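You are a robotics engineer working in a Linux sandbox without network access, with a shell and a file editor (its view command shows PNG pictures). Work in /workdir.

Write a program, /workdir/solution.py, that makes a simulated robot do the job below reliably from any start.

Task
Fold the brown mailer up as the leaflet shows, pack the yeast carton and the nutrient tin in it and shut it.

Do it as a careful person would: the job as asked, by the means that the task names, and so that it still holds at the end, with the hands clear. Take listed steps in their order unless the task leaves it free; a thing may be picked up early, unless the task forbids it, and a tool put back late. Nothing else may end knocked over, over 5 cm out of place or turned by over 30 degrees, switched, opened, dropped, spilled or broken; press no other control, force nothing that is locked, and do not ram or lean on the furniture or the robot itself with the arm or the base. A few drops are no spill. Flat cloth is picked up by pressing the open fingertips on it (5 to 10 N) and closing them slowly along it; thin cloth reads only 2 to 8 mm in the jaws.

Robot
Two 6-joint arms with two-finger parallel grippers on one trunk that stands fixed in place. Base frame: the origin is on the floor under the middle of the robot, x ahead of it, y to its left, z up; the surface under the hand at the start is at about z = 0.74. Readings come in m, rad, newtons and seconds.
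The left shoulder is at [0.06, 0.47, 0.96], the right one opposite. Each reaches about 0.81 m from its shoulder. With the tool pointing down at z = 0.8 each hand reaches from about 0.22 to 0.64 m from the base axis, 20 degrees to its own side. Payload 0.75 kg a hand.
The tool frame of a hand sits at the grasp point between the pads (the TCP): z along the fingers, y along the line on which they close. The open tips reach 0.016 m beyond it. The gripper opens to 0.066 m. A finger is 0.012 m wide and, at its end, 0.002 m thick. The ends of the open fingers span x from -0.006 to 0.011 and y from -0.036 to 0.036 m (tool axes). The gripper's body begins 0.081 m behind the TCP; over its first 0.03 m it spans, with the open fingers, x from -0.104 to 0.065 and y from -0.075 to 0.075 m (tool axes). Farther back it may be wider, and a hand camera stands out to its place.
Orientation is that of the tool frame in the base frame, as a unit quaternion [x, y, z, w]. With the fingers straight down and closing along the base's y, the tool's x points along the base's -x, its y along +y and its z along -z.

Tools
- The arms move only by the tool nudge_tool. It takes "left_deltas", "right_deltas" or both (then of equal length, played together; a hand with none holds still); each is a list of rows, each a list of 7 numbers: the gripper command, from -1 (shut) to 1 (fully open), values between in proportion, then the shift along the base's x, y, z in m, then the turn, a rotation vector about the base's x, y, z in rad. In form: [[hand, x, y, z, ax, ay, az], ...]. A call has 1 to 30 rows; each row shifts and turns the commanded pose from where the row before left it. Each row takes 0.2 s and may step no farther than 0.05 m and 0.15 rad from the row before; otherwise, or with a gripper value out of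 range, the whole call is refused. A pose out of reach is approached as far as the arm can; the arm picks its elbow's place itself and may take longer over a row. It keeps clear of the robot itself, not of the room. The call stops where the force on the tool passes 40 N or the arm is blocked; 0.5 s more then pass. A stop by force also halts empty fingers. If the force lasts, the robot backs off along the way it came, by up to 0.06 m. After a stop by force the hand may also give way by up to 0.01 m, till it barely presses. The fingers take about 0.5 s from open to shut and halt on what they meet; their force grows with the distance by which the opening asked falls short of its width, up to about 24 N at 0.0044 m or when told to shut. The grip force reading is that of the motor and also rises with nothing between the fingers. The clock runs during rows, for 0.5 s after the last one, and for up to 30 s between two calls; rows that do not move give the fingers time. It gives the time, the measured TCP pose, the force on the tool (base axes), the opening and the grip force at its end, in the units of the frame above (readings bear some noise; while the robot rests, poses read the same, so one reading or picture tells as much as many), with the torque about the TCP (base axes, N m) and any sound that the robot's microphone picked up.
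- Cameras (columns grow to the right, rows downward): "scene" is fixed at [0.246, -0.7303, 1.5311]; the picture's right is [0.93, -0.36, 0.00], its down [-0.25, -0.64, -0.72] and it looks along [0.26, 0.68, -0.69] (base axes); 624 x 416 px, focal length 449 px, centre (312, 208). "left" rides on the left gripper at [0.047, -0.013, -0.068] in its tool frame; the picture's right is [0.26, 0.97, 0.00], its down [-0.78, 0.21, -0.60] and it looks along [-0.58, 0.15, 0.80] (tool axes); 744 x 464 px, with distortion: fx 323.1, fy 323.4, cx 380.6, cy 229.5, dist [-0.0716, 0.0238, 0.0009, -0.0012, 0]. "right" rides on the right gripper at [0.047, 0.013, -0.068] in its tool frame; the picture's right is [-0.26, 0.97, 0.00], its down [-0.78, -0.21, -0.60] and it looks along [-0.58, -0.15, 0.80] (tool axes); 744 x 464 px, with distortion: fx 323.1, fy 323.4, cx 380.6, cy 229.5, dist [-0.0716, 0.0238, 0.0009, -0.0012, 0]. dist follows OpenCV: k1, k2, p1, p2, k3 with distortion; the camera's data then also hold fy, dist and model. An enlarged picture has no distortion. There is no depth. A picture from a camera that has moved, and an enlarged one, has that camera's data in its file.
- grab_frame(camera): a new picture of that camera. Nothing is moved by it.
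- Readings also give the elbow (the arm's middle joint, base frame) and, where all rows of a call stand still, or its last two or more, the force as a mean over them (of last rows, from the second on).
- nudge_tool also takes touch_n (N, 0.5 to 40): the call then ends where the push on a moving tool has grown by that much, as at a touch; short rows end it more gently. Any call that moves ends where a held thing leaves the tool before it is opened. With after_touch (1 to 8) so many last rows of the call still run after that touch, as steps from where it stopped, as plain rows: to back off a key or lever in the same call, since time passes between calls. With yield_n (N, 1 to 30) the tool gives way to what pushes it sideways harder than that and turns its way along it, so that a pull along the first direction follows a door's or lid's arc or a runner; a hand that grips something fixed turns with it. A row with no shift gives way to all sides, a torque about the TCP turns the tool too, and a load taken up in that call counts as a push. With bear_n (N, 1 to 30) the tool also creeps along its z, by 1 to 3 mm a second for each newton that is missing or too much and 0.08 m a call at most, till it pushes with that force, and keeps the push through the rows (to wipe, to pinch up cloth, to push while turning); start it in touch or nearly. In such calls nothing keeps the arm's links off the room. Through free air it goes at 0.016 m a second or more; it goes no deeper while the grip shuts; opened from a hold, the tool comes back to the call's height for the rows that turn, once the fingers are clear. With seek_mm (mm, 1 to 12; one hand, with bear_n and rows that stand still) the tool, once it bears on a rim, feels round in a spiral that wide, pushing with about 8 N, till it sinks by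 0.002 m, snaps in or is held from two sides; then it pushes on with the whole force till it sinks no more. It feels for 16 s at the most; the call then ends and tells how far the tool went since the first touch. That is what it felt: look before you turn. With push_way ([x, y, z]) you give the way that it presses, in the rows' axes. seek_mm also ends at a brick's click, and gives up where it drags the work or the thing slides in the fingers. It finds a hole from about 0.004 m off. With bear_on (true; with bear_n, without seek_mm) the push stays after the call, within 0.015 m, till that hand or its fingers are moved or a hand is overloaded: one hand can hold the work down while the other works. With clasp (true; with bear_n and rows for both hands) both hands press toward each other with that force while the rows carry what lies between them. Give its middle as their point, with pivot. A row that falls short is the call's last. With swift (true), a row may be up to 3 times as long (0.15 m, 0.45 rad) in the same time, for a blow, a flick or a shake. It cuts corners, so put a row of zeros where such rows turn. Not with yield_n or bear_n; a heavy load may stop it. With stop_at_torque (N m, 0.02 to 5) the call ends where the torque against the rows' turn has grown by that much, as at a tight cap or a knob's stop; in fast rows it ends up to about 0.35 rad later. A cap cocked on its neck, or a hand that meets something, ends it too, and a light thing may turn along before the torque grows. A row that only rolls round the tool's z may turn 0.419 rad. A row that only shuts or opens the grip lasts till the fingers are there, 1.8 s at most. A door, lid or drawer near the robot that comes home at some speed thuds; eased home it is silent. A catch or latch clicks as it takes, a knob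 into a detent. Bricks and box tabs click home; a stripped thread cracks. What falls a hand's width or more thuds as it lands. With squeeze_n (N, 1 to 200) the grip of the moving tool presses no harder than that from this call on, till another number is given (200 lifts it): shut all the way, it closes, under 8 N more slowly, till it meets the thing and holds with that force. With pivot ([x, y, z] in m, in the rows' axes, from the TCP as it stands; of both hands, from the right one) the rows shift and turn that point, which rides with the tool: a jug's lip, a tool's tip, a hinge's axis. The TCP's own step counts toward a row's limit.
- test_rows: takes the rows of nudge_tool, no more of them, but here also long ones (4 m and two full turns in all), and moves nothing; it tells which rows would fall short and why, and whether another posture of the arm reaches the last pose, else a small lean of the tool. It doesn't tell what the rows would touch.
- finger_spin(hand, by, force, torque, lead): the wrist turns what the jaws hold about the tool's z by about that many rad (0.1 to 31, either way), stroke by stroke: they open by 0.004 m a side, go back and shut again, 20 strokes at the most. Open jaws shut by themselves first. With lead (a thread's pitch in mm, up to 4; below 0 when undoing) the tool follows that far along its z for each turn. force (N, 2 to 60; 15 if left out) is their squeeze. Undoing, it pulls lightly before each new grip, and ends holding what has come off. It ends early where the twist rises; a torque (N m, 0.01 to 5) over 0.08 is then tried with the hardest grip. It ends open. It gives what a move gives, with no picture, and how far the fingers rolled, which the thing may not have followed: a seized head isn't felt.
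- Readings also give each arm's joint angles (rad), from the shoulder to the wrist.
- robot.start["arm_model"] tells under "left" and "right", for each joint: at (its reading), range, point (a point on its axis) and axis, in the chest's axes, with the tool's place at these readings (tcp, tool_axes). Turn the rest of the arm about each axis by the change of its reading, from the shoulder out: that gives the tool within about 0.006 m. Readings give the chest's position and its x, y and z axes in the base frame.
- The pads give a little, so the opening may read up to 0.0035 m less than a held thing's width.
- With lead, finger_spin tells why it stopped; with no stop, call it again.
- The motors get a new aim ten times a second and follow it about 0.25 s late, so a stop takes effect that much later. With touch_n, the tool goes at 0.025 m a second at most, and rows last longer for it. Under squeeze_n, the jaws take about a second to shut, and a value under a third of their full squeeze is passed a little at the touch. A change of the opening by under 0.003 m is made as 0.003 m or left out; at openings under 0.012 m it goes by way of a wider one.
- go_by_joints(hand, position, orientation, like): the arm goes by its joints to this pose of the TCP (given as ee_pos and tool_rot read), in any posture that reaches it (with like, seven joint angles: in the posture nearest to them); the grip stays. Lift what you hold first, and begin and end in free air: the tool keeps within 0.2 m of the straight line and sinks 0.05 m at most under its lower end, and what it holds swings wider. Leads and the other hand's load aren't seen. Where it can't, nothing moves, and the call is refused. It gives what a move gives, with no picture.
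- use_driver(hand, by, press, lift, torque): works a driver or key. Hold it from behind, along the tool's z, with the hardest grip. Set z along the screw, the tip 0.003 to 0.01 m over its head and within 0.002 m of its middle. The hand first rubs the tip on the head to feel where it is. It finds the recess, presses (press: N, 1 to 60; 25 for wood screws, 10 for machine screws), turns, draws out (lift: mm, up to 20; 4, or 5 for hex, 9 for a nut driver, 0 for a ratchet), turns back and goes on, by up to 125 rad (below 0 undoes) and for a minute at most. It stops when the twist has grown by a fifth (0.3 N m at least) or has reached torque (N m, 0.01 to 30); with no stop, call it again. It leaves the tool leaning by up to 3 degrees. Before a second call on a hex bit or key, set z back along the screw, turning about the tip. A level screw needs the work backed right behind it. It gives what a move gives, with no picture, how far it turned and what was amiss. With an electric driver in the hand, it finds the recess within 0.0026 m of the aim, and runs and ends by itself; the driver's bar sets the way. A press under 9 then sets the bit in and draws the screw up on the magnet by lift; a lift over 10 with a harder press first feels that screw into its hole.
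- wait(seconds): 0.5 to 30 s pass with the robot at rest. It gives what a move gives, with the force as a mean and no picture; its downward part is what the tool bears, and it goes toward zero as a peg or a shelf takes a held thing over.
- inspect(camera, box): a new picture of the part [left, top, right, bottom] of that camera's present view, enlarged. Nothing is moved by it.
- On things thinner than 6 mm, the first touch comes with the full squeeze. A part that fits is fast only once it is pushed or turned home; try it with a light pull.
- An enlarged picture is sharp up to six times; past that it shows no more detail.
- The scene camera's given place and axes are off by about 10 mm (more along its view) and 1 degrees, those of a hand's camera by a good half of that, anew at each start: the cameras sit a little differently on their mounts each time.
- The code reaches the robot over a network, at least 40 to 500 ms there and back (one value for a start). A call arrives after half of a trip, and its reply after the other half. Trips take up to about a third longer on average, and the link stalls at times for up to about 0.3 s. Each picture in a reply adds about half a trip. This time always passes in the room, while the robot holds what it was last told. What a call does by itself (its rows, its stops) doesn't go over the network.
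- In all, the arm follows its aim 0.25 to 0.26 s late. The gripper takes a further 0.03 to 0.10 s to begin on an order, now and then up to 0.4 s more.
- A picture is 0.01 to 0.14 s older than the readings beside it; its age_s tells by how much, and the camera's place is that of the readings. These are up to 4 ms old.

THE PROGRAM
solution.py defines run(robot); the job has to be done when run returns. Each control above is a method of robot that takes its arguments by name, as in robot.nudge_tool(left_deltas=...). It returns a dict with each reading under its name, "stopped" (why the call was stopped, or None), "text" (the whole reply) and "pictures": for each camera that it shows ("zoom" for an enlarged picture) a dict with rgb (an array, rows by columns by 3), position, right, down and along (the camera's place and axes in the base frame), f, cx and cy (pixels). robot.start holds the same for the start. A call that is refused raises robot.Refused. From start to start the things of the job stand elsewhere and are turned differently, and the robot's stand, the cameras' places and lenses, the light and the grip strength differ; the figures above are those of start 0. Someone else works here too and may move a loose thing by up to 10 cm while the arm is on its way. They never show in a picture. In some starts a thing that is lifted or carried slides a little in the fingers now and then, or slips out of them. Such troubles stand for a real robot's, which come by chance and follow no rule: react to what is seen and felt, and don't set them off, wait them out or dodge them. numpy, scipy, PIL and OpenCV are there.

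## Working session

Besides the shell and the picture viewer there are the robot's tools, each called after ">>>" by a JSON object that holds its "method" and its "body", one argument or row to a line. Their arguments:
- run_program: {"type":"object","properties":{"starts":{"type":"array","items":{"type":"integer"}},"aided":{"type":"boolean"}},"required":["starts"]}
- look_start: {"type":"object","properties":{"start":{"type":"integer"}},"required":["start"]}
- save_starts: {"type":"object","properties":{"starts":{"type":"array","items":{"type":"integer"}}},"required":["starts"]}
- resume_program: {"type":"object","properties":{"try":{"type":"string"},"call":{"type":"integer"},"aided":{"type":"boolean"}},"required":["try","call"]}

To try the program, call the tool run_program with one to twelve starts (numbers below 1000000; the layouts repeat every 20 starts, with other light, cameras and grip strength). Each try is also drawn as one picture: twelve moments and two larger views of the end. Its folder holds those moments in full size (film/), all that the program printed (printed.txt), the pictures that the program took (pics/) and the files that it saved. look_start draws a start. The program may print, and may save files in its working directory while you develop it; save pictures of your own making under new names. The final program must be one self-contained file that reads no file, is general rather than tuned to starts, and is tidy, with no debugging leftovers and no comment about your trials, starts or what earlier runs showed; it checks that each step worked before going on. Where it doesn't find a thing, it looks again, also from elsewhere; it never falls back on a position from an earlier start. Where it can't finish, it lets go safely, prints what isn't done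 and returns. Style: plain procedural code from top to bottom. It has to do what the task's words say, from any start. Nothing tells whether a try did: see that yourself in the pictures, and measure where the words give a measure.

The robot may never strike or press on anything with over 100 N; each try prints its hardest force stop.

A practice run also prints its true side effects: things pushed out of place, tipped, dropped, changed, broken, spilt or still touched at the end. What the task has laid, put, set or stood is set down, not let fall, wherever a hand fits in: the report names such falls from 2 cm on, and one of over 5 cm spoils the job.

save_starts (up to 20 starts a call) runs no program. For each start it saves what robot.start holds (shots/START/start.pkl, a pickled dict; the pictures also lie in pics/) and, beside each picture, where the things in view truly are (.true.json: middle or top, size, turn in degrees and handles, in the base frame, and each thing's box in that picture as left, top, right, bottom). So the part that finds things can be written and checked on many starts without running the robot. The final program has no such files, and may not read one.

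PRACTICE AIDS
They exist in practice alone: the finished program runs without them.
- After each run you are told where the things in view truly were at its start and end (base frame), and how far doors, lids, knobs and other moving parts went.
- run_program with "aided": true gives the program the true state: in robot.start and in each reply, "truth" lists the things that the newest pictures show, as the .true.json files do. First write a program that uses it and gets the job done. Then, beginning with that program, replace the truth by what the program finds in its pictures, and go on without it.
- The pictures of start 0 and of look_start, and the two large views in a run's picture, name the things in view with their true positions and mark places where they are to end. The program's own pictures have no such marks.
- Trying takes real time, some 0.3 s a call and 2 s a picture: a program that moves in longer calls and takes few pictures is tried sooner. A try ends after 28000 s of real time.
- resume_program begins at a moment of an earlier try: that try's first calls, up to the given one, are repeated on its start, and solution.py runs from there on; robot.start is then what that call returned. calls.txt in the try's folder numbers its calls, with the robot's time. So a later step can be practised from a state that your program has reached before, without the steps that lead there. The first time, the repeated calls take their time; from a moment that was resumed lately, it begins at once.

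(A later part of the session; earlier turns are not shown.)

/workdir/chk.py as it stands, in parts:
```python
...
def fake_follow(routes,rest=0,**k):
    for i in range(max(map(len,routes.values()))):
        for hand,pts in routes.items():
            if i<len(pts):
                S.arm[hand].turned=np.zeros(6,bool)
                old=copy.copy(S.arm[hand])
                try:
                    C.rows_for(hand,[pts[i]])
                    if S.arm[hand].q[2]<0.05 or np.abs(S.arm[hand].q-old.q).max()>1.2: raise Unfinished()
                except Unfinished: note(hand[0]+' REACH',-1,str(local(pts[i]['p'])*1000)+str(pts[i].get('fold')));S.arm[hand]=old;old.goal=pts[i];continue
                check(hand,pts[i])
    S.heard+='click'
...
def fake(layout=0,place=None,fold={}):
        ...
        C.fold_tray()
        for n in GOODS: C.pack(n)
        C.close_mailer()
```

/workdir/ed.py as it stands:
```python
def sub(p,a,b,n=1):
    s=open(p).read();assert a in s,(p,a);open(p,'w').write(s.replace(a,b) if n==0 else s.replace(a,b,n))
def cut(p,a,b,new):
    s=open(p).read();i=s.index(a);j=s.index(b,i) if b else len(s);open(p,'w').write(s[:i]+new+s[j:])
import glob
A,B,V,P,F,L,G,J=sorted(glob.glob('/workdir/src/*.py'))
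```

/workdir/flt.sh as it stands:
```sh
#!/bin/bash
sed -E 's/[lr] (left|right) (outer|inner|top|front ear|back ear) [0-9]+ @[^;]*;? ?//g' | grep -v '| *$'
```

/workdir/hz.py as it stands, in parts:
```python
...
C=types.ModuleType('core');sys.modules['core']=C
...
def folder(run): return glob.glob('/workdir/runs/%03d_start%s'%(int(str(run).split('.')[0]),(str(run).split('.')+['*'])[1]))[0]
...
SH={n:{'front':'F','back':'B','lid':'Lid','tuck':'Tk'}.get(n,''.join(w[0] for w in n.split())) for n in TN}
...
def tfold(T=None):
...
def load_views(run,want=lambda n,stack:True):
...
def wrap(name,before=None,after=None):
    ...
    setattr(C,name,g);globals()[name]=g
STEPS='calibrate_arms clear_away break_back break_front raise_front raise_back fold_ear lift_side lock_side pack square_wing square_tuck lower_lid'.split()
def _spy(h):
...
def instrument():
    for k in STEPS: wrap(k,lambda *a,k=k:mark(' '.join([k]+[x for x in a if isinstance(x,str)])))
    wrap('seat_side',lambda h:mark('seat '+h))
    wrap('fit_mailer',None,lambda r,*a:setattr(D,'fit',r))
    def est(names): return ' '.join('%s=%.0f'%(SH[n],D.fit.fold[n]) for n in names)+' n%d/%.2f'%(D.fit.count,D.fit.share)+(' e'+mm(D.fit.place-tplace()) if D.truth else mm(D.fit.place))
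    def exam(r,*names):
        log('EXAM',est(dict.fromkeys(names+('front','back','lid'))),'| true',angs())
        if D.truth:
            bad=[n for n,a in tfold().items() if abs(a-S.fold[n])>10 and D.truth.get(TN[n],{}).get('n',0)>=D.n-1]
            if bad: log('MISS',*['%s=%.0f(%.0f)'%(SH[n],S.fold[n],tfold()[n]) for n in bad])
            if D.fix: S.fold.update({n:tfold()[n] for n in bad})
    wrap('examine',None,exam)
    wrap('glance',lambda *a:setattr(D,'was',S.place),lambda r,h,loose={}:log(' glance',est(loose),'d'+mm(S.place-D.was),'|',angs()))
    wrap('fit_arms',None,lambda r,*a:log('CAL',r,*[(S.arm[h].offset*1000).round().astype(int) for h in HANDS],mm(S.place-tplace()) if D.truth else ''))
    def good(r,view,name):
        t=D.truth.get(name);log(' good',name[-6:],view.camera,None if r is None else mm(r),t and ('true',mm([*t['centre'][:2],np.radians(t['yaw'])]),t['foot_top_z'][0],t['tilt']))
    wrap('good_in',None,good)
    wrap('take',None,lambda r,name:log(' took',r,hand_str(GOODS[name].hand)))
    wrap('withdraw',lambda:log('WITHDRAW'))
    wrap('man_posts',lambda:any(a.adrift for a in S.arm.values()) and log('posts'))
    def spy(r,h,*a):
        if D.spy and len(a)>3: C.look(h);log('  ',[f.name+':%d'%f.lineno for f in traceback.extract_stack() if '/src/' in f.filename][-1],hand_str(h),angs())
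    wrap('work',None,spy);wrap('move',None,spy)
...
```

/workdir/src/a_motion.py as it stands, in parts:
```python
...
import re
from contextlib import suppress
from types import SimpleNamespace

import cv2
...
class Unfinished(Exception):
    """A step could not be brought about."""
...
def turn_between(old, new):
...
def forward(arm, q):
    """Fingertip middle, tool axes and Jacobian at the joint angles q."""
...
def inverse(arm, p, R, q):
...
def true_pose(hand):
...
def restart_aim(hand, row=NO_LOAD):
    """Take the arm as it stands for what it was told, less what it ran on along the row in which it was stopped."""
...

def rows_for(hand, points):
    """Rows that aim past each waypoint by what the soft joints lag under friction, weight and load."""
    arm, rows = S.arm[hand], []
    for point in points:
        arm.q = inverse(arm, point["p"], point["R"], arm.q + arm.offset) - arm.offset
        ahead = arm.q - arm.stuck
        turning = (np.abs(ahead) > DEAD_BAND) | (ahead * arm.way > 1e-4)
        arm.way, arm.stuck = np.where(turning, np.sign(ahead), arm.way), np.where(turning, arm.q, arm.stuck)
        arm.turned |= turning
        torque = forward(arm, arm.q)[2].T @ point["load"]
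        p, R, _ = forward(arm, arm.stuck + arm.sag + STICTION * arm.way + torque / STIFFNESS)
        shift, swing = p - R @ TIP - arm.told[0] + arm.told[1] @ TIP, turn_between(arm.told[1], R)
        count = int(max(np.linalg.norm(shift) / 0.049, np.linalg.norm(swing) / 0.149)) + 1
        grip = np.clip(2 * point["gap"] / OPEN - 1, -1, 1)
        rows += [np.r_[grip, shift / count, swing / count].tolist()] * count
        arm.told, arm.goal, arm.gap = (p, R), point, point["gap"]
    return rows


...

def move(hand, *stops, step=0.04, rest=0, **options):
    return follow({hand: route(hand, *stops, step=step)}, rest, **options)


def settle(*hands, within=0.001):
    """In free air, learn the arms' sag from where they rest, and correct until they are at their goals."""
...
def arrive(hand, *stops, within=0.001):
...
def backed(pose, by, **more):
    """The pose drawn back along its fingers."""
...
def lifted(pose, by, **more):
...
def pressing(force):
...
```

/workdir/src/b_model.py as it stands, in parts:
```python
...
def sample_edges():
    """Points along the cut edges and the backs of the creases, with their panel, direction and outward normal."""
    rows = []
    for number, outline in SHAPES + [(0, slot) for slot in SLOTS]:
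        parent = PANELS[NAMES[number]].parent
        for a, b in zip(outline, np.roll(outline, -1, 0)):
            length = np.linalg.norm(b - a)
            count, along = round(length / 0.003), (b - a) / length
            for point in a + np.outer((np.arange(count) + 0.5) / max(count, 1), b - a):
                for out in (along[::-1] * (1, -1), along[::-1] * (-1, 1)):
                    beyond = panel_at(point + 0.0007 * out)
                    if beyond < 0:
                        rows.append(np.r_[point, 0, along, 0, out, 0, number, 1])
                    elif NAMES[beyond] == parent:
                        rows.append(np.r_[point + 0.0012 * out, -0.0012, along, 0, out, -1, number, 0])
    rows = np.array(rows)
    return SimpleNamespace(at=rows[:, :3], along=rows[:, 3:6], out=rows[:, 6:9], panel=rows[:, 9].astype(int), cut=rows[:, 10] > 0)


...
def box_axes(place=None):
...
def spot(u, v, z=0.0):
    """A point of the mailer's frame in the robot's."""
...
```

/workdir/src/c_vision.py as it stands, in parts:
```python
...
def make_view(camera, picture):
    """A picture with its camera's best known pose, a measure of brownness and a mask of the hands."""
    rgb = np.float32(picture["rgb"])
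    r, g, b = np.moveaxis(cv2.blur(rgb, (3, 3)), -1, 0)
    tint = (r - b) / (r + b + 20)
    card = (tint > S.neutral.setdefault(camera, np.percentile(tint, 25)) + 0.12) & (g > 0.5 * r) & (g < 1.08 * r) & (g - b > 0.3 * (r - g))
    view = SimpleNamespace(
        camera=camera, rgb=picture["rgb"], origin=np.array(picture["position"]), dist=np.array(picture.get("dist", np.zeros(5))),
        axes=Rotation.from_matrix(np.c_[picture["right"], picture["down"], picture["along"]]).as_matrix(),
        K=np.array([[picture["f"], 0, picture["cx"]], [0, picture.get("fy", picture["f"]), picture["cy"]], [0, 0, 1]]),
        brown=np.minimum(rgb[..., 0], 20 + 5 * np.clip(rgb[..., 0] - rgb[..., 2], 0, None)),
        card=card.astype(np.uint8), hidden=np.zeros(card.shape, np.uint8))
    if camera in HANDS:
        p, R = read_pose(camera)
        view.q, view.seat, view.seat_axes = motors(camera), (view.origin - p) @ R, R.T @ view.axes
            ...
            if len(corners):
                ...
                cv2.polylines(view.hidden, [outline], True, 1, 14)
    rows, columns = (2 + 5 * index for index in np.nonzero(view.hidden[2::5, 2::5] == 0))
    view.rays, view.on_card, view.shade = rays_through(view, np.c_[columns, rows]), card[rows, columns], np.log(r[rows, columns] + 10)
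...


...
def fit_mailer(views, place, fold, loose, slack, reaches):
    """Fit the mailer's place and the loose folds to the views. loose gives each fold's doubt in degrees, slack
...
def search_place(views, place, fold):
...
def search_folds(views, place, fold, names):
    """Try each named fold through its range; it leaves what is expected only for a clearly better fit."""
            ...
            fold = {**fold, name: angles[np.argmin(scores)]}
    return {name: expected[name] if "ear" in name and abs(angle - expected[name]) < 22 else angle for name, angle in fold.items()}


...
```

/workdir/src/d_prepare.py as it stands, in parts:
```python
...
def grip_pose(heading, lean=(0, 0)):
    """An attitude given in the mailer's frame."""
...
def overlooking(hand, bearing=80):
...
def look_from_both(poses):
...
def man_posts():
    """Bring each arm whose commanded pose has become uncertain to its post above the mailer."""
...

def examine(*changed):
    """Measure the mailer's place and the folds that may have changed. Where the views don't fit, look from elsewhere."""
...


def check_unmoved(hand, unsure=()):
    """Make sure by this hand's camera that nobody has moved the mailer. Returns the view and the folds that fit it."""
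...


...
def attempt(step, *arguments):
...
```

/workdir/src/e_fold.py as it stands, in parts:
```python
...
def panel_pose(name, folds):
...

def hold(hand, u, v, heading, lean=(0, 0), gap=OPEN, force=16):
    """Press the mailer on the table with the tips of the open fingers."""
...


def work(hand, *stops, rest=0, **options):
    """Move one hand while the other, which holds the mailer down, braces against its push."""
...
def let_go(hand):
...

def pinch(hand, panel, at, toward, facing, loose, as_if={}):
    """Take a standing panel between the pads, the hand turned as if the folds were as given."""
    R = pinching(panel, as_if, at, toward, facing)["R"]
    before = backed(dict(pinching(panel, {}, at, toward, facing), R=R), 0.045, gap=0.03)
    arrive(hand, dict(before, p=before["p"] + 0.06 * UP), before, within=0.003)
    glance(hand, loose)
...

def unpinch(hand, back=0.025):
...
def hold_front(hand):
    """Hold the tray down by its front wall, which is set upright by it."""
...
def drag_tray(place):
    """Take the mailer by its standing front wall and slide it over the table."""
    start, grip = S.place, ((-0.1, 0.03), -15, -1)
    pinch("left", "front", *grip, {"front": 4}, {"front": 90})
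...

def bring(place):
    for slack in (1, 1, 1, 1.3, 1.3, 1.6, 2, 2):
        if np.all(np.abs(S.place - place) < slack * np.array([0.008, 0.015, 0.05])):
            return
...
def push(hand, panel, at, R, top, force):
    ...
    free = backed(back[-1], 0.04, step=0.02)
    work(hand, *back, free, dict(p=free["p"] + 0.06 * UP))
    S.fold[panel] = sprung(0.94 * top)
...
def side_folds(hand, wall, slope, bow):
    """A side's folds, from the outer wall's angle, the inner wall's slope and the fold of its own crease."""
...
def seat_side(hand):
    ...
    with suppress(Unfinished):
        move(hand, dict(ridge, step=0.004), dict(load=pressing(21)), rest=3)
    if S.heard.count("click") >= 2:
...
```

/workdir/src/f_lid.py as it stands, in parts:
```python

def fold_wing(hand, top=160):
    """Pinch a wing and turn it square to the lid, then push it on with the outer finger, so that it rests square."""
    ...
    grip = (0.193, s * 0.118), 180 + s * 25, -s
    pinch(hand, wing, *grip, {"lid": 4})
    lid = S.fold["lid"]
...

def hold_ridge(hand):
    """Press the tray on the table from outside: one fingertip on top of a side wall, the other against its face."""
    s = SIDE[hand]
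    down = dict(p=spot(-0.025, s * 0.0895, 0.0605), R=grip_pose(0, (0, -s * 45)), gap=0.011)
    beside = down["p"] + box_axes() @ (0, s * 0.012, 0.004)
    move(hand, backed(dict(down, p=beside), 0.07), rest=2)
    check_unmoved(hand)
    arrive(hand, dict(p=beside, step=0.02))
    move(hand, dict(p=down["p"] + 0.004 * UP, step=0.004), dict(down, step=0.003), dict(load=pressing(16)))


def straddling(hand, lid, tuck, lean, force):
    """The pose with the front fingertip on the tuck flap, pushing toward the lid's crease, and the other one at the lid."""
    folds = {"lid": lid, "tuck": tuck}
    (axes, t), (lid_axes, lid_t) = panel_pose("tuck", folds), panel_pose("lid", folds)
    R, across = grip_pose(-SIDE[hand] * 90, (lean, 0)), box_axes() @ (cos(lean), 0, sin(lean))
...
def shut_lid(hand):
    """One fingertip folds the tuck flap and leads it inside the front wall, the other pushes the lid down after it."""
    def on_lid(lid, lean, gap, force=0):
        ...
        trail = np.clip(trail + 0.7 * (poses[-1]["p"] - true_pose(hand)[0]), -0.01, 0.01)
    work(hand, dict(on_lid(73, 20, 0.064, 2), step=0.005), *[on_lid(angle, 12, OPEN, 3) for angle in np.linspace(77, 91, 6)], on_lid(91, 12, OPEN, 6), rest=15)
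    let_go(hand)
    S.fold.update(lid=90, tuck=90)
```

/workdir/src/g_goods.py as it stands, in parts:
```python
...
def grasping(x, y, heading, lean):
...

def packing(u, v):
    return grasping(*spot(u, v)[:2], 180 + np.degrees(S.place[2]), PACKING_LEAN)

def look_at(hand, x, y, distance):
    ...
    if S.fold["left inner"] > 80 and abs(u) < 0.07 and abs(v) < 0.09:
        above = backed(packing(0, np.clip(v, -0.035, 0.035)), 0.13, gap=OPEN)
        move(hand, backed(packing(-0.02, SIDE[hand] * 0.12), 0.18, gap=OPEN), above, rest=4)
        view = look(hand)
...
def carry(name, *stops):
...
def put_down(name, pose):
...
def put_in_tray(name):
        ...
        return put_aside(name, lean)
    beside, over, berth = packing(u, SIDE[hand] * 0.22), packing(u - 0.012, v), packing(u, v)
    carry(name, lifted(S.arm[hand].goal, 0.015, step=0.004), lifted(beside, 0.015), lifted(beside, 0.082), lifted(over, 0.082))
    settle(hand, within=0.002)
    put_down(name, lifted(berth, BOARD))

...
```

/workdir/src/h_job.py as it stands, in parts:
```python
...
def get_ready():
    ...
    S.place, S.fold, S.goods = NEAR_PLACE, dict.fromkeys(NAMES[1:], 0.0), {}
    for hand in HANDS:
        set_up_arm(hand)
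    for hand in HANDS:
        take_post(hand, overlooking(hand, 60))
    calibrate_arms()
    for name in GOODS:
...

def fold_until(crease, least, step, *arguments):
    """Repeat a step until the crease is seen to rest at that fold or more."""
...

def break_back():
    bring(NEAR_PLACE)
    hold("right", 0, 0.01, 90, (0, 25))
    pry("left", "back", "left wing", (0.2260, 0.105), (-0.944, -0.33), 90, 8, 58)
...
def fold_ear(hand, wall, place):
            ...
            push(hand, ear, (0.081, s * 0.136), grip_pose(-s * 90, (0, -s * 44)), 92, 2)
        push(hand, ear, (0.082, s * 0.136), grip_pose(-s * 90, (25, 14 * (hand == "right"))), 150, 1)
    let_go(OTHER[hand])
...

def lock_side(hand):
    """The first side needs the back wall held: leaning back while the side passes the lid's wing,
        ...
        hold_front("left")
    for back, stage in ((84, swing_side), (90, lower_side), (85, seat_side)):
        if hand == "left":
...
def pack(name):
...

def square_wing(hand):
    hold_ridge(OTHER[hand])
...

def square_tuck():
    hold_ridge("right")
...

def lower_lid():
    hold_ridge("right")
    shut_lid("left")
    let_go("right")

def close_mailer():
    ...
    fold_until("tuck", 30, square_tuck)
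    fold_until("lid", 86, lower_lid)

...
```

View /workdir/v/s1.png

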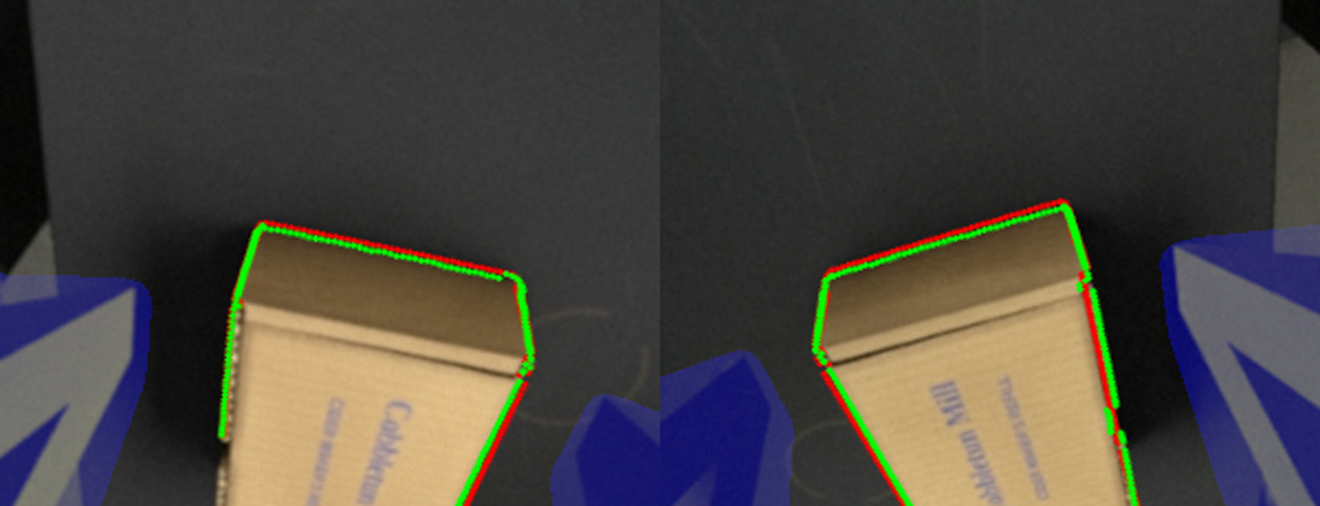

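```bash
cd /workdir && cp -r src src_bak4 && cat > /tmp/e.py <<'E'
from ed import *
cut(A,'def rows_for(','def move(','''def joint_path(arm, points):
    path = [arm.q]
    for point in points:
        path.append(inverse(arm, point["p"], point["R"], path[-1] + arm.offset) - arm.offset)
    return path[1:]


def rows_for(arm, points, path):
    """Rows that aim past each waypoint by what the soft joints lag under friction, weight and load."""
    rows, arm.turned = [], np.zeros(6, bool)
    for point, q in zip(points, path):
        ahead = q - arm.stuck
        turning = (np.abs(ahead) > DEAD_BAND) | (ahead * arm.way > 1e-4)
        arm.way, arm.stuck = np.where(turning, np.sign(ahead), arm.way), np.where(turning, q, arm.stuck)
        arm.turned |= turning
        torque = forward(arm, q)[2].T @ point["load"]
        p, R, _ = forward(arm, arm.stuck + arm.sag + STICTION * arm.way + torque / STIFFNESS)
        shift, swing = p - R @ TIP - arm.told[0] + arm.told[1] @ TIP, turn_between(arm.told[1], R)
        count = int(max(np.linalg.norm(shift) / 0.049, np.linalg.norm(swing) / 0.149)) + 1
        grip = np.clip(2 * point["gap"] / OPEN - 1, -1, 1)
        rows += [np.r_[grip, shift / count, swing / count].tolist()] * count
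        arm.told, arm.q, arm.goal, arm.gap = (p, R), q, point, point["gap"]
    return rows


def follow(routes, rest=0, carrying=False, **options):
    """Play the hands' routes together and rest for so many rows. A stop resets the aims of both arms;
    if it was only for card that slid in the jaws, both go on."""
    S.busy = next(iter(routes))
    paths = {hand: joint_path(S.arm[hand], points) for hand, points in routes.items()}
    rows = {hand: rows_for(S.arm[hand], points, paths[hand]) for hand, points in routes.items()}
    count = max(map(len, rows.values())) + rest
    for own in rows.values():
        own += [[own[-1][0]] + [0.0] * 6] * (count - len(own))
    for first in range(0, count, 30):
        S.reply = S.robot.nudge_tool(**{hand + "_deltas": own[first:first + 30] for hand, own in rows.items()}, **options)
        S.heard += S.reply["text"]
        if S.reply["stopped"] or "out of reach" in S.reply["text"]:
            slid = re.search(r"row (\\d+).*left the tool", S.reply["stopped"] or "")
            done = first + int(slid[1]) - 1 if slid else count - 1
            remains = {hand: points[min(done, len(points) - 1):] for hand, points in routes.items()}
            if S.reply["stopped"]:
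                remains.setdefault(OTHER[S.busy], [S.arm[OTHER[S.busy]].goal])
            for hand in remains:
                restart_aim(hand, rows[hand][done][1:] if hand in rows else NO_LOAD)
            if carrying or not slid:
                raise Unfinished("a hand was stopped on its way")
            return follow(remains, rest)


''')
sub(V,'''    card = (tint > S.neutral.setdefault(camera, np.percentile(tint, 25)) + 0.12) & (g > 0.5 * r) & (g < 1.08 * r) & (g - b > 0.3 * (r - g))
''','''    card = (tint > S.neutral.setdefault(camera, np.percentile(tint, 25)) + 0.12) & (g > 0.5 * r) & (g < 1.08 * r) & (g - b > 0.3 * (r - g))
    glare = (r > 245) & ~card
''')
sub(V,'np.nonzero(view.hidden[2::5, 2::5] == 0))','np.nonzero((view.hidden | glare)[2::5, 2::5] == 0))')
# hold
sub(F,'gap=OPEN, force=16):','gap=OPEN, force=15):')
sub(J,'hold("right", 0, 0.01, 90, (0, 25))','hold("right", 0, 0.01, 90, (0, 25), force=13)')
sub(F,'pressing(21)','pressing(19)')
sub(F,'''def pinch(hand, panel, at, toward, facing, loose, as_if={}):''','''def pinch(hand, panel, at, toward, facing, loose, as_if={}, gap=0.03):''')
sub(F,'''0.045, gap=0.03)
    arrive(hand, dict(before, p=before["p"] + 0.06 * UP), before, within=0.003)''','''0.045, gap=gap)
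    arrive(hand, lifted(before, min(0.06, TABLE + 0.265 - before["p"][2])), before, within=0.003)''')
sub(F,'((-0.1, 0.03), -15, -1)','((-0.1, 0.022), -9, -1)')
sub(L,'pinch(hand, wing, *grip, {"lid": 4})','pinch(hand, wing, *grip, {"lid": 4}, gap=0.045)')
cut(L,'def hold_ridge','def straddling','''def hold_ridge(hand):
    """Press the tray on the table from outside: one fingertip on top of a side wall, the other against its face."""
    s = SIDE[hand]
    down = dict(p=spot(-0.025, s * 0.091, 0.0575), R=grip_pose(0, (0, -s * 60)), gap=0.012)
    beside = down["p"] + box_axes() @ (0, s * 0.012, 0.005)
    move(hand, backed(dict(down, p=beside), 0.07), rest=2)
    check_unmoved(hand)
    arrive(hand, dict(p=beside, step=0.02))
    move(hand, dict(p=down["p"] + 0.005 * UP, step=0.004), dict(down, step=0.003), dict(load=pressing(4)), rest=1)
    if np.linalg.norm(true_pose(hand)[0] - down["p"]) > 0.006:
        raise Unfinished("the hand did not settle on the side wall")
    move(hand, dict(load=pressing(15)))


''')
sub(L,'''on_lid(91, 12, OPEN, 6), rest=15)
    let_go(hand)''','''on_lid(91, 12, OPEN, 6), rest=3)
    let_go(OTHER[hand])
    move(hand, on_lid(92, 12, OPEN, 7), rest=12)
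    let_go(hand)''')
sub(L,'''def fold_wing(''','''def straighten_lid(hand):
    """Bend the lid back with the shut fingers, so that its wing no longer hangs over the side."""
    R = grip_pose(-SIDE[hand] * 90, (0, -SIDE[hand] * 42))

    def posed(angle, clear=0.004):
        axes, t = panel_pose("lid", {"lid": angle})
        return dict(p=axes @ (0.225, SIDE[hand] * 0.066, clear) + t, R=R, gap=0, fold={"lid": angle})

    before = posed(S.fold["lid"], 0.02)
    arrive(hand, backed(before, 0.06), before, within=0.003)
    work(hand, *map(posed, np.linspace(S.fold["lid"], -0.6 * S.fold["lid"] - 6, 14)), rest=15)
    work(hand, dict(before, step=0.01), backed(before, 0.06))
    S.fold["lid"] = 2


def fold_wing(''')
sub(J,'''    shut_lid("left")
    let_go("right")''','''    shut_lid("left")''')
sub(J,'''def lock_side(hand):''','''def set_lid_upright():
    hold_front("left")
    straighten_lid("right")
    unpinch("left")


def lock_side(hand):''')
sub(J,'((84, swing_side),','((min(84, 88 - S.fold["lid"] / 2), swing_side),')
sub(J,'''    for hand in HANDS:
        fold_until(hand + " outer", 28, lift_side, hand)
        fold_until(hand + " inner", 80, lock_side, hand)
''','''    for hand in HANDS:
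        fold_until(hand + " outer", 28, lift_side, hand)
        fold_until(hand + " inner", 80, lock_side, hand)
        fold_until("lid", -90, set_lid_upright, most=5 if hand == "left" else 9)
''')
cut(J,'def fold_until','def break_back','''def fold_until(crease, least, step, *arguments, most=180):
    """Repeat a step until the crease is seen to rest within these folds."""
    side = crease.split()[0]
    watched = [side + " outer", side + " top"] if crease.endswith(("outer", "inner")) else [crease]
    if crease.endswith(("back ear", "inner")):
        watched.append(side + " wing")
    for _ in range(7):
        if least <= S.fold[crease] <= most:
            return
        attempt(step, *arguments)
        examine(*watched)
    if not least <= S.fold[crease] <= most:
        raise Unfinished(f"the {crease} panel would not stay as it was folded")


''')
for f in ('square_wing(hand)','square_tuck()','lower_lid()'): sub(J,'def %s:\n'%f,'def %s:\n    bring(MID_PLACE, 1.6)\n'%f)
sub(F,'''def bring(place):
    for slack in (1, 1, 1, 1.3, 1.3, 1.6, 2, 2):
        if np.all(np.abs(S.place - place) < slack *''','''def bring(place, slack=1):
    for ease in (1, 1, 1, 1.3, 1.3, 1.6, 2, 2):
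        if np.all(np.abs(S.place - place) < max(slack, ease) *''')
sub(J,'fold_until("lid", 86, lower_lid)','fold_until("lid", 80, lower_lid)')
sub(G,'''above = backed(packing(0, np.clip(v, -0.035, 0.035)), 0.13, gap=OPEN)
        move(hand, backed(packing(-0.02, SIDE[hand] * 0.12), 0.18, gap=OPEN), above, rest=4)''','''above = backed(packing(0.025, np.clip(v, -0.025, 0.025), 27), 0.145, gap=OPEN)
        move(hand, backed(packing(-0.02, SIDE[hand] * 0.12), 0.18, gap=OPEN), above, rest=4)''')
sub(G,'''def packing(u, v):
    return grasping(*spot(u, v)[:2], 180 + np.degrees(S.place[2]), PACKING_LEAN)''','''def packing(u, v, lean=PACKING_LEAN):
    return grasping(*spot(u, v)[:2], 180 + np.degrees(S.place[2]), lean)''')
sub(G,'''    beside, over, berth = packing(u, SIDE[hand] * 0.22), packing(u - 0.012, v), packing(u, v)
    carry(name, lifted(S.arm[hand].goal, 0.015, step=0.004), lifted(beside, 0.015), lifted(beside, 0.082), lifted(over, 0.082))
    settle(hand, within=0.002)
    put_down(name, lifted(berth, BOARD))''','''    beside, passing = SIDE[hand] * 0.22, u - np.interp(S.fold[hand + " wing"], (10, 50), (0.012, 0.04))
    carry(name, lifted(S.arm[hand].goal, 0.015, step=0.004), lifted(packing(u, beside), 0.015),
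          *[lifted(packing(*at), 0.082) for at in ((u, beside), (passing, beside), (passing, v), (u - 0.008, v))])
    settle(hand, within=0.002)
    put_down(name, lifted(packing(u, v), BOARD))''')
cut(P,'def examine(','def check_unmoved','''def judge(views, changed, free):
    """The better of two fits: one that starts from the expected folds, one from those that a search finds."""
    place = search_place(views, S.place, S.fold)
    found = search_folds(views, place, S.fold, changed)
    starts = [found] + [S.fold] * any(abs(found[name] - S.fold[name]) > 8 for name in changed)
    fits = [fit_mailer([copy(view) for view in views], place, fold, dict.fromkeys([*changed, *free], 3), (0.006, 0.0007, 0.003), (12, 8, 5, 3, 3))
            for fold in starts]
    return fits[-1] if fits[-1].share > fits[0].share + 0.03 else fits[0]


def examine(*changed):
    """Measure the mailer's place and the folds that may have changed. Where the views don't fit, look from elsewhere."""
    free = ["front", "back", "lid"] if S.fold["left inner"] < 80 else ["lid"]
    locked = [f"{hand} {name}" for hand in HANDS for name in ("outer", "top") if S.fold[hand + " inner"] > 80]
    changed = [name for name in changed if name not in locked]
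    man_posts()
    for bearing in (80, 55, 100):
        fit = judge(look_from_both({hand: overlooking(hand, bearing) for hand in HANDS}), changed + free * (bearing != 80), free)
        if fit.count > 60 and fit.share > 0.56:
            S.place, S.fold = fit.place, fit.fold
            return
    raise Unfinished("the mailer does not look as it should")


''')
sub(A,'from contextlib import suppress\n','from contextlib import suppress\nfrom copy import copy\n')
sub('chk.py','C.rows_for(hand,[pts[i]])','C.rows_for(S.arm[hand],[pts[i]],joint_path(S.arm[hand],[pts[i]]))')
sub('chk.py','copy.copy(','copy(')
sub('hz.py',"wrap('fit_mailer',None,lambda r,*a:setattr(D,'fit',r))","wrap('fit_mailer',None,lambda r,*a:setattr(D,'fit',r));wrap('judge',None,lambda r,*a:setattr(D,'fit',r))")
sub('hz.py',"lock_side pack","lock_side set_lid_upright pack")
E
python3 - < /tmp/e.py; grep -n "copy\." hz.py t1*.py | head -3; cat > t17.py <<'E'
"t17.py out_mm down_mm RUN.START..: redo logged examines; per step label: shares and fold errors"
from hz import *
import re,collections
inv={v:k for k,v in SH.items()}
E=C.EDGES;cr=~E.cut
if sys.argv[1]!='-':
    E.at[cr,:2]+=E.out[cr,:2]*(float(sys.argv[1])/1000-0.0012);E.at[cr,2]=-float(sys.argv[2])/1000
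R=collections.defaultdict(list)
for run in sys.argv[3:]:
    ex={};lab=''
    for l in open(folder(run)+'/dbg.txt'):
        w=l.split()
        if w[1:2]==['==']: lab=' '.join(w[2:-1])
        if w[1:2]==['EXAM'] and re.search(os.environ.get('LAB','.'),lab):
            names=[inv[x.split('=')[0]] for x in l.split('|')[0].split() if '=' in x]
            own={'back':['back'],'front':['front'],'lid':['lid']}.get(lab.split('_')[-1],[])
            names=[n for n in names if n not in('front','back','lid')]+own
            if names and (names[0].endswith('back ear') or lab.startswith('seat')): names=list(dict.fromkeys(names+[names[0].split()[0]+' wing']))
            if names: ex[int(w[0][1:])]=(lab,names)
    vs=[]
    for n,v,T,st in load_views(run,lambda n,st:n in ex or n+1 in ex):
        vs=vs[-1:]+[v]
        if n not in ex: continue
        lab,names=ex[n];free=["front","back","lid"] if S.fold["left inner"]<80 else ["lid"]
        for h in HANDS:
            if S.fold[h+' inner']>80: S.fold.update(side_folds(h,90,270,87));names=[k for k in names if k not in(h+' outer',h+' top')]
        fit=judge(vs,names,free);t=tfold(T)
        R[lab].append((fit.share,[round(fit.fold[k]-t[k]) for k in names]))
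for k,v in R.items(): print(k,'share',' '.join('%.0f'%(100*x[0]) for x in v),'err',' '.join(','.join(map(str,x[1])) for x in v))
E
(LAB="seat|wing|lid|tuck|left front" python3 t17.py 0 1.2 61.32 61.34 61.40 > /tmp/a & LAB="seat|wing|lid|tuck|left front" python3 t17.py 0 0.6 61.32 61.34 61.40 > /tmp/b; wait); cat /tmp/a; echo; cat /tmp/b
```

```text
fold_ear left front share 93 90 89 err 0 -23 -1
seat left share 82 84 75 err -1 -1 0
seat right share 82 79 73 err 4 7 4
square_wing right share 84 83 78 err -8 -5 -8
square_wing left share 79 82 75 err -10 -10 -7
square_tuck share 77 78 81 80 73 77 76 70 67 err -1 -4 -2 -3 -2 -2 -3 -2 -2
lower_lid share 67 72 err 1 -4

fold_ear left front share 93 91 89 err 0 -23 -1
seat left share 82 83 78 err 0 -1 1
seat right share 80 81 73 err 4 6 3
square_wing right share 82 82 79 err -8 -5 -9
square_wing left share 76 81 77 err -10 -10 -8
square_tuck share 75 77 80 79 75 75 76 72 66 err -1 -4 -1 -3 -1 -2 -3 -2 -2
lower_lid share 69 75 err 1 -5
```

```bash
cd /workdir && python3 - <<'E'
from ed import *
sub('chk.py',"        for n in GOODS: C.pack(n)\n","        S.fold['lid']=17;C.set_lid_upright()\n        for n in GOODS: C.pack(n)\n")
E
timeout 560 python3 chk.py | ./flt.sh | cut -c1-420 | tail -22
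```

```text
break_back | l joint 106 @j1 0; l left wing 8 @16
break_back | l joint 134 @j1 8; l left wing 0 @32; l lid 6 @56; l tuck 9 @52
raise_front | l keepout 24 @18; l front 4 @89
raise_back | l left wing 0 @65; l lid 11 @39; l tuck 11 @90
drag_tray | l keepout 23 @[-62  22  40]; l front 0 @[-62  22  40]
fold_ear left back | hands 24 @l 150; l left wing 1 @50
drag_tray | l keepout 22 @90; l front 0 @90
fold_ear right back | r leaf7 26 @0[  40  -40 -218][  87 -136   18]; r joint 225 @j1 150; 
drag_tray | l keepout 22 @[-62  22  40]; l front 0 @90
fold_ear right front | r front 3 @150
fold_ear left front | l front 3 @150
lift_side left | r front 0 @[-62 -40  37]; 
lock_side left | l front 8 @[-18  90   9]; 
lift_side right | r joint 170 @j4 4 48 14; l front 0 @[-62  40  37]; 
lock_side right | l front 0 @90; r front 8 @[-18 -90   9]; 
set_lid_upright | l front 0 @[-62  40  37]; r AIR tuck 0 @[ 18 -66 156]; r lid 0 @17; r tuck 0 @-9; r right wing 0 @17
pack yeast carton | l joint 177 @j4 [  4 220  21]; 
pack nutrient tin | r joint 134 @j1 [  4 -31   9]; 
square_wing right | r joint 192 @j1 160 -9; r right wing 0 @75 2
square_wing left | l left wing 0 @75 2
square_tuck | l tuck 1 @49
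lower_lid | l AIR tuck 0 @[ 59  20 222]; l tuck 4 @2 40; l lid 7 @24 101
```

```bash
cd /workdir && cat > /tmp/e.py <<'E'
from ed import *
sub(B,'np.r_[point + 0.0012 * out, -0.0012, along','np.r_[point, -0.001, along')
sub(V,'expected[name]) < 22','expected[name]) < 27')
sub(L,'(0, -SIDE[hand] * 42))','(30, 0))')
sub(L,'SIDE[hand] * 0.066, clear','SIDE[hand] * 0.055, clear')
sub(L,'before = posed(S.fold["lid"], 0.02)\n    arrive(hand, backed(before, 0.06), before','before = posed(S.fold["lid"], 0.025)\n    arrive(hand, backed(before, 0.08), before')
sub(L,'dict(before, step=0.01), backed(before, 0.06))','dict(before, step=0.01), backed(before, 0.08))')
sub(F,'work(hand, *back, free, dict(p=free["p"] + 0.06 * UP))','work(hand, *back, free, dict(p=free["p"] + box_axes() @ (-0.035, 0, 0.06)))')
E
python3 - < /tmp/e.py; cat > /tmp/c.py <<'E'
from chk import *
for lid,back in((1,78),(17,77)):
    fake(7,NEAR_PLACE,dict(front=86,back=back,lid=lid));C.examine();C.fold_ear('left','back',NEAR_PLACE);S.fold['back']=back-6;C.fold_ear('right','back',LEFT_PLACE)
f={**side_folds('left',90,270,87),'front':89,'back':88,'lid':17,**{h+' '+w+' ear':85 for h in HANDS for w in('front','back')}}
fake(7,MID_PLACE,f);C.examine();C.set_lid_upright()
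for w in (0,90):
  fake(7,MID_PLACE,{**f,**side_folds('right',90,270,87),'lid':5,'left wing':w,'right wing':w});C.examine()
  for n in GOODS: S.goods[n][:]=*GOODS[n].aside,1.57;C.pack(n)
E
python3 - < /tmp/c.py | ./flt.sh | cut -c1-300
```

```text
fold_ear left back | hands 24 @l 150; l left wing 7 @50
drag_tray | l keepout 22 @[-64  22  40]; l front 0 @[-62  22  40]
fold_ear right back | r leaf7 17 @0[  40  -40 -195][  95 -164   40]; r leaf3 25 @0[  18  -75 -125][  95 -136   11]; r joint 222 @j1 150; 
fold_ear left back | hands 24 @l 150; l left wing 0 @50; l lid 4 @150
drag_tray | l keepout 22 @[-64  22  40]; l front 0 @[-62  22  40]
fold_ear right back | r leaf7 17 @0[  40  -40 -195][  96 -164   39]; r leaf3 25 @0[  18  -75 -125][  96 -136   10]; r joint 222 @j1 150; r right wing 11 @0
set_lid_upright | l front 0 @[-62  40  37]; r lid 0 @17; r tuck 0 @17
pack yeast carton | l joint 120 @j4 [  5 251  21]; 
pack nutrient tin | r joint 134 @j1 [  4 -31   9]; 
pack yeast carton | l joint 120 @j4 [  5 251  21]; l left wing 10 @[ 4 32 21]; 
pack nutrient tin | r joint 134 @j1 [  4 -31   9]; r right wing 11 @[  4 -31  21]; 
```

```bash
cd /workdir && cat > /tmp/e.py <<'E'
from ed import *
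sub(J,'(25, 14 * (hand == "right"))','(np.interp(S.fold["lid"], (1, 9), (26, 33)), 14 * (hand == "right"))')
E
python3 - < /tmp/e.py; cat > /tmp/c.py <<'E'
from chk import *
for lid,back in((1,78),(7,78),(17,77)):
    fake(7,NEAR_PLACE,dict(front=86,back=back,lid=lid));C.examine();C.fold_ear('left','back',NEAR_PLACE);S.fold['back']=back-6;C.fold_ear('right','back',LEFT_PLACE)
E
python3 - < /tmp/c.py | grep -v drag| cut -c1-330
```

```text
fold_ear left back | hands 24 @l 150; l left back ear 1 @103; l left wing 8 @50
fold_ear right back | r leaf7 17 @0[  40  -40 -195][  95 -164   40]; r leaf3 25 @0[  18  -75 -125][  95 -136   11]; r joint 224 @j1 150; r right back ear 1 @91
fold_ear left back | hands 24 @l 150; l left back ear 1 @91; l left wing 10 @50
fold_ear right back | r leaf7 17 @0[  40  -40 -195][  95 -164   40]; r leaf3 25 @0[  18  -75 -125][  95 -136   11]; r joint 230 @j1 150; r right back ear 2 @5
fold_ear left back | l joint 246 @j4 50; hands 24 @l 150; l left back ear 2 @91; l left wing 2 @50; l left front ear 9 @50
fold_ear right back | r leaf7 17 @0[  40  -40 -195][  96 -164   39]; r leaf3 25 @0[  18  -75 -125][  96 -136   10]; r joint 230 @j1 150; r right back ear 2 @80; r right wing 11 @0; r front 9 @150
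```

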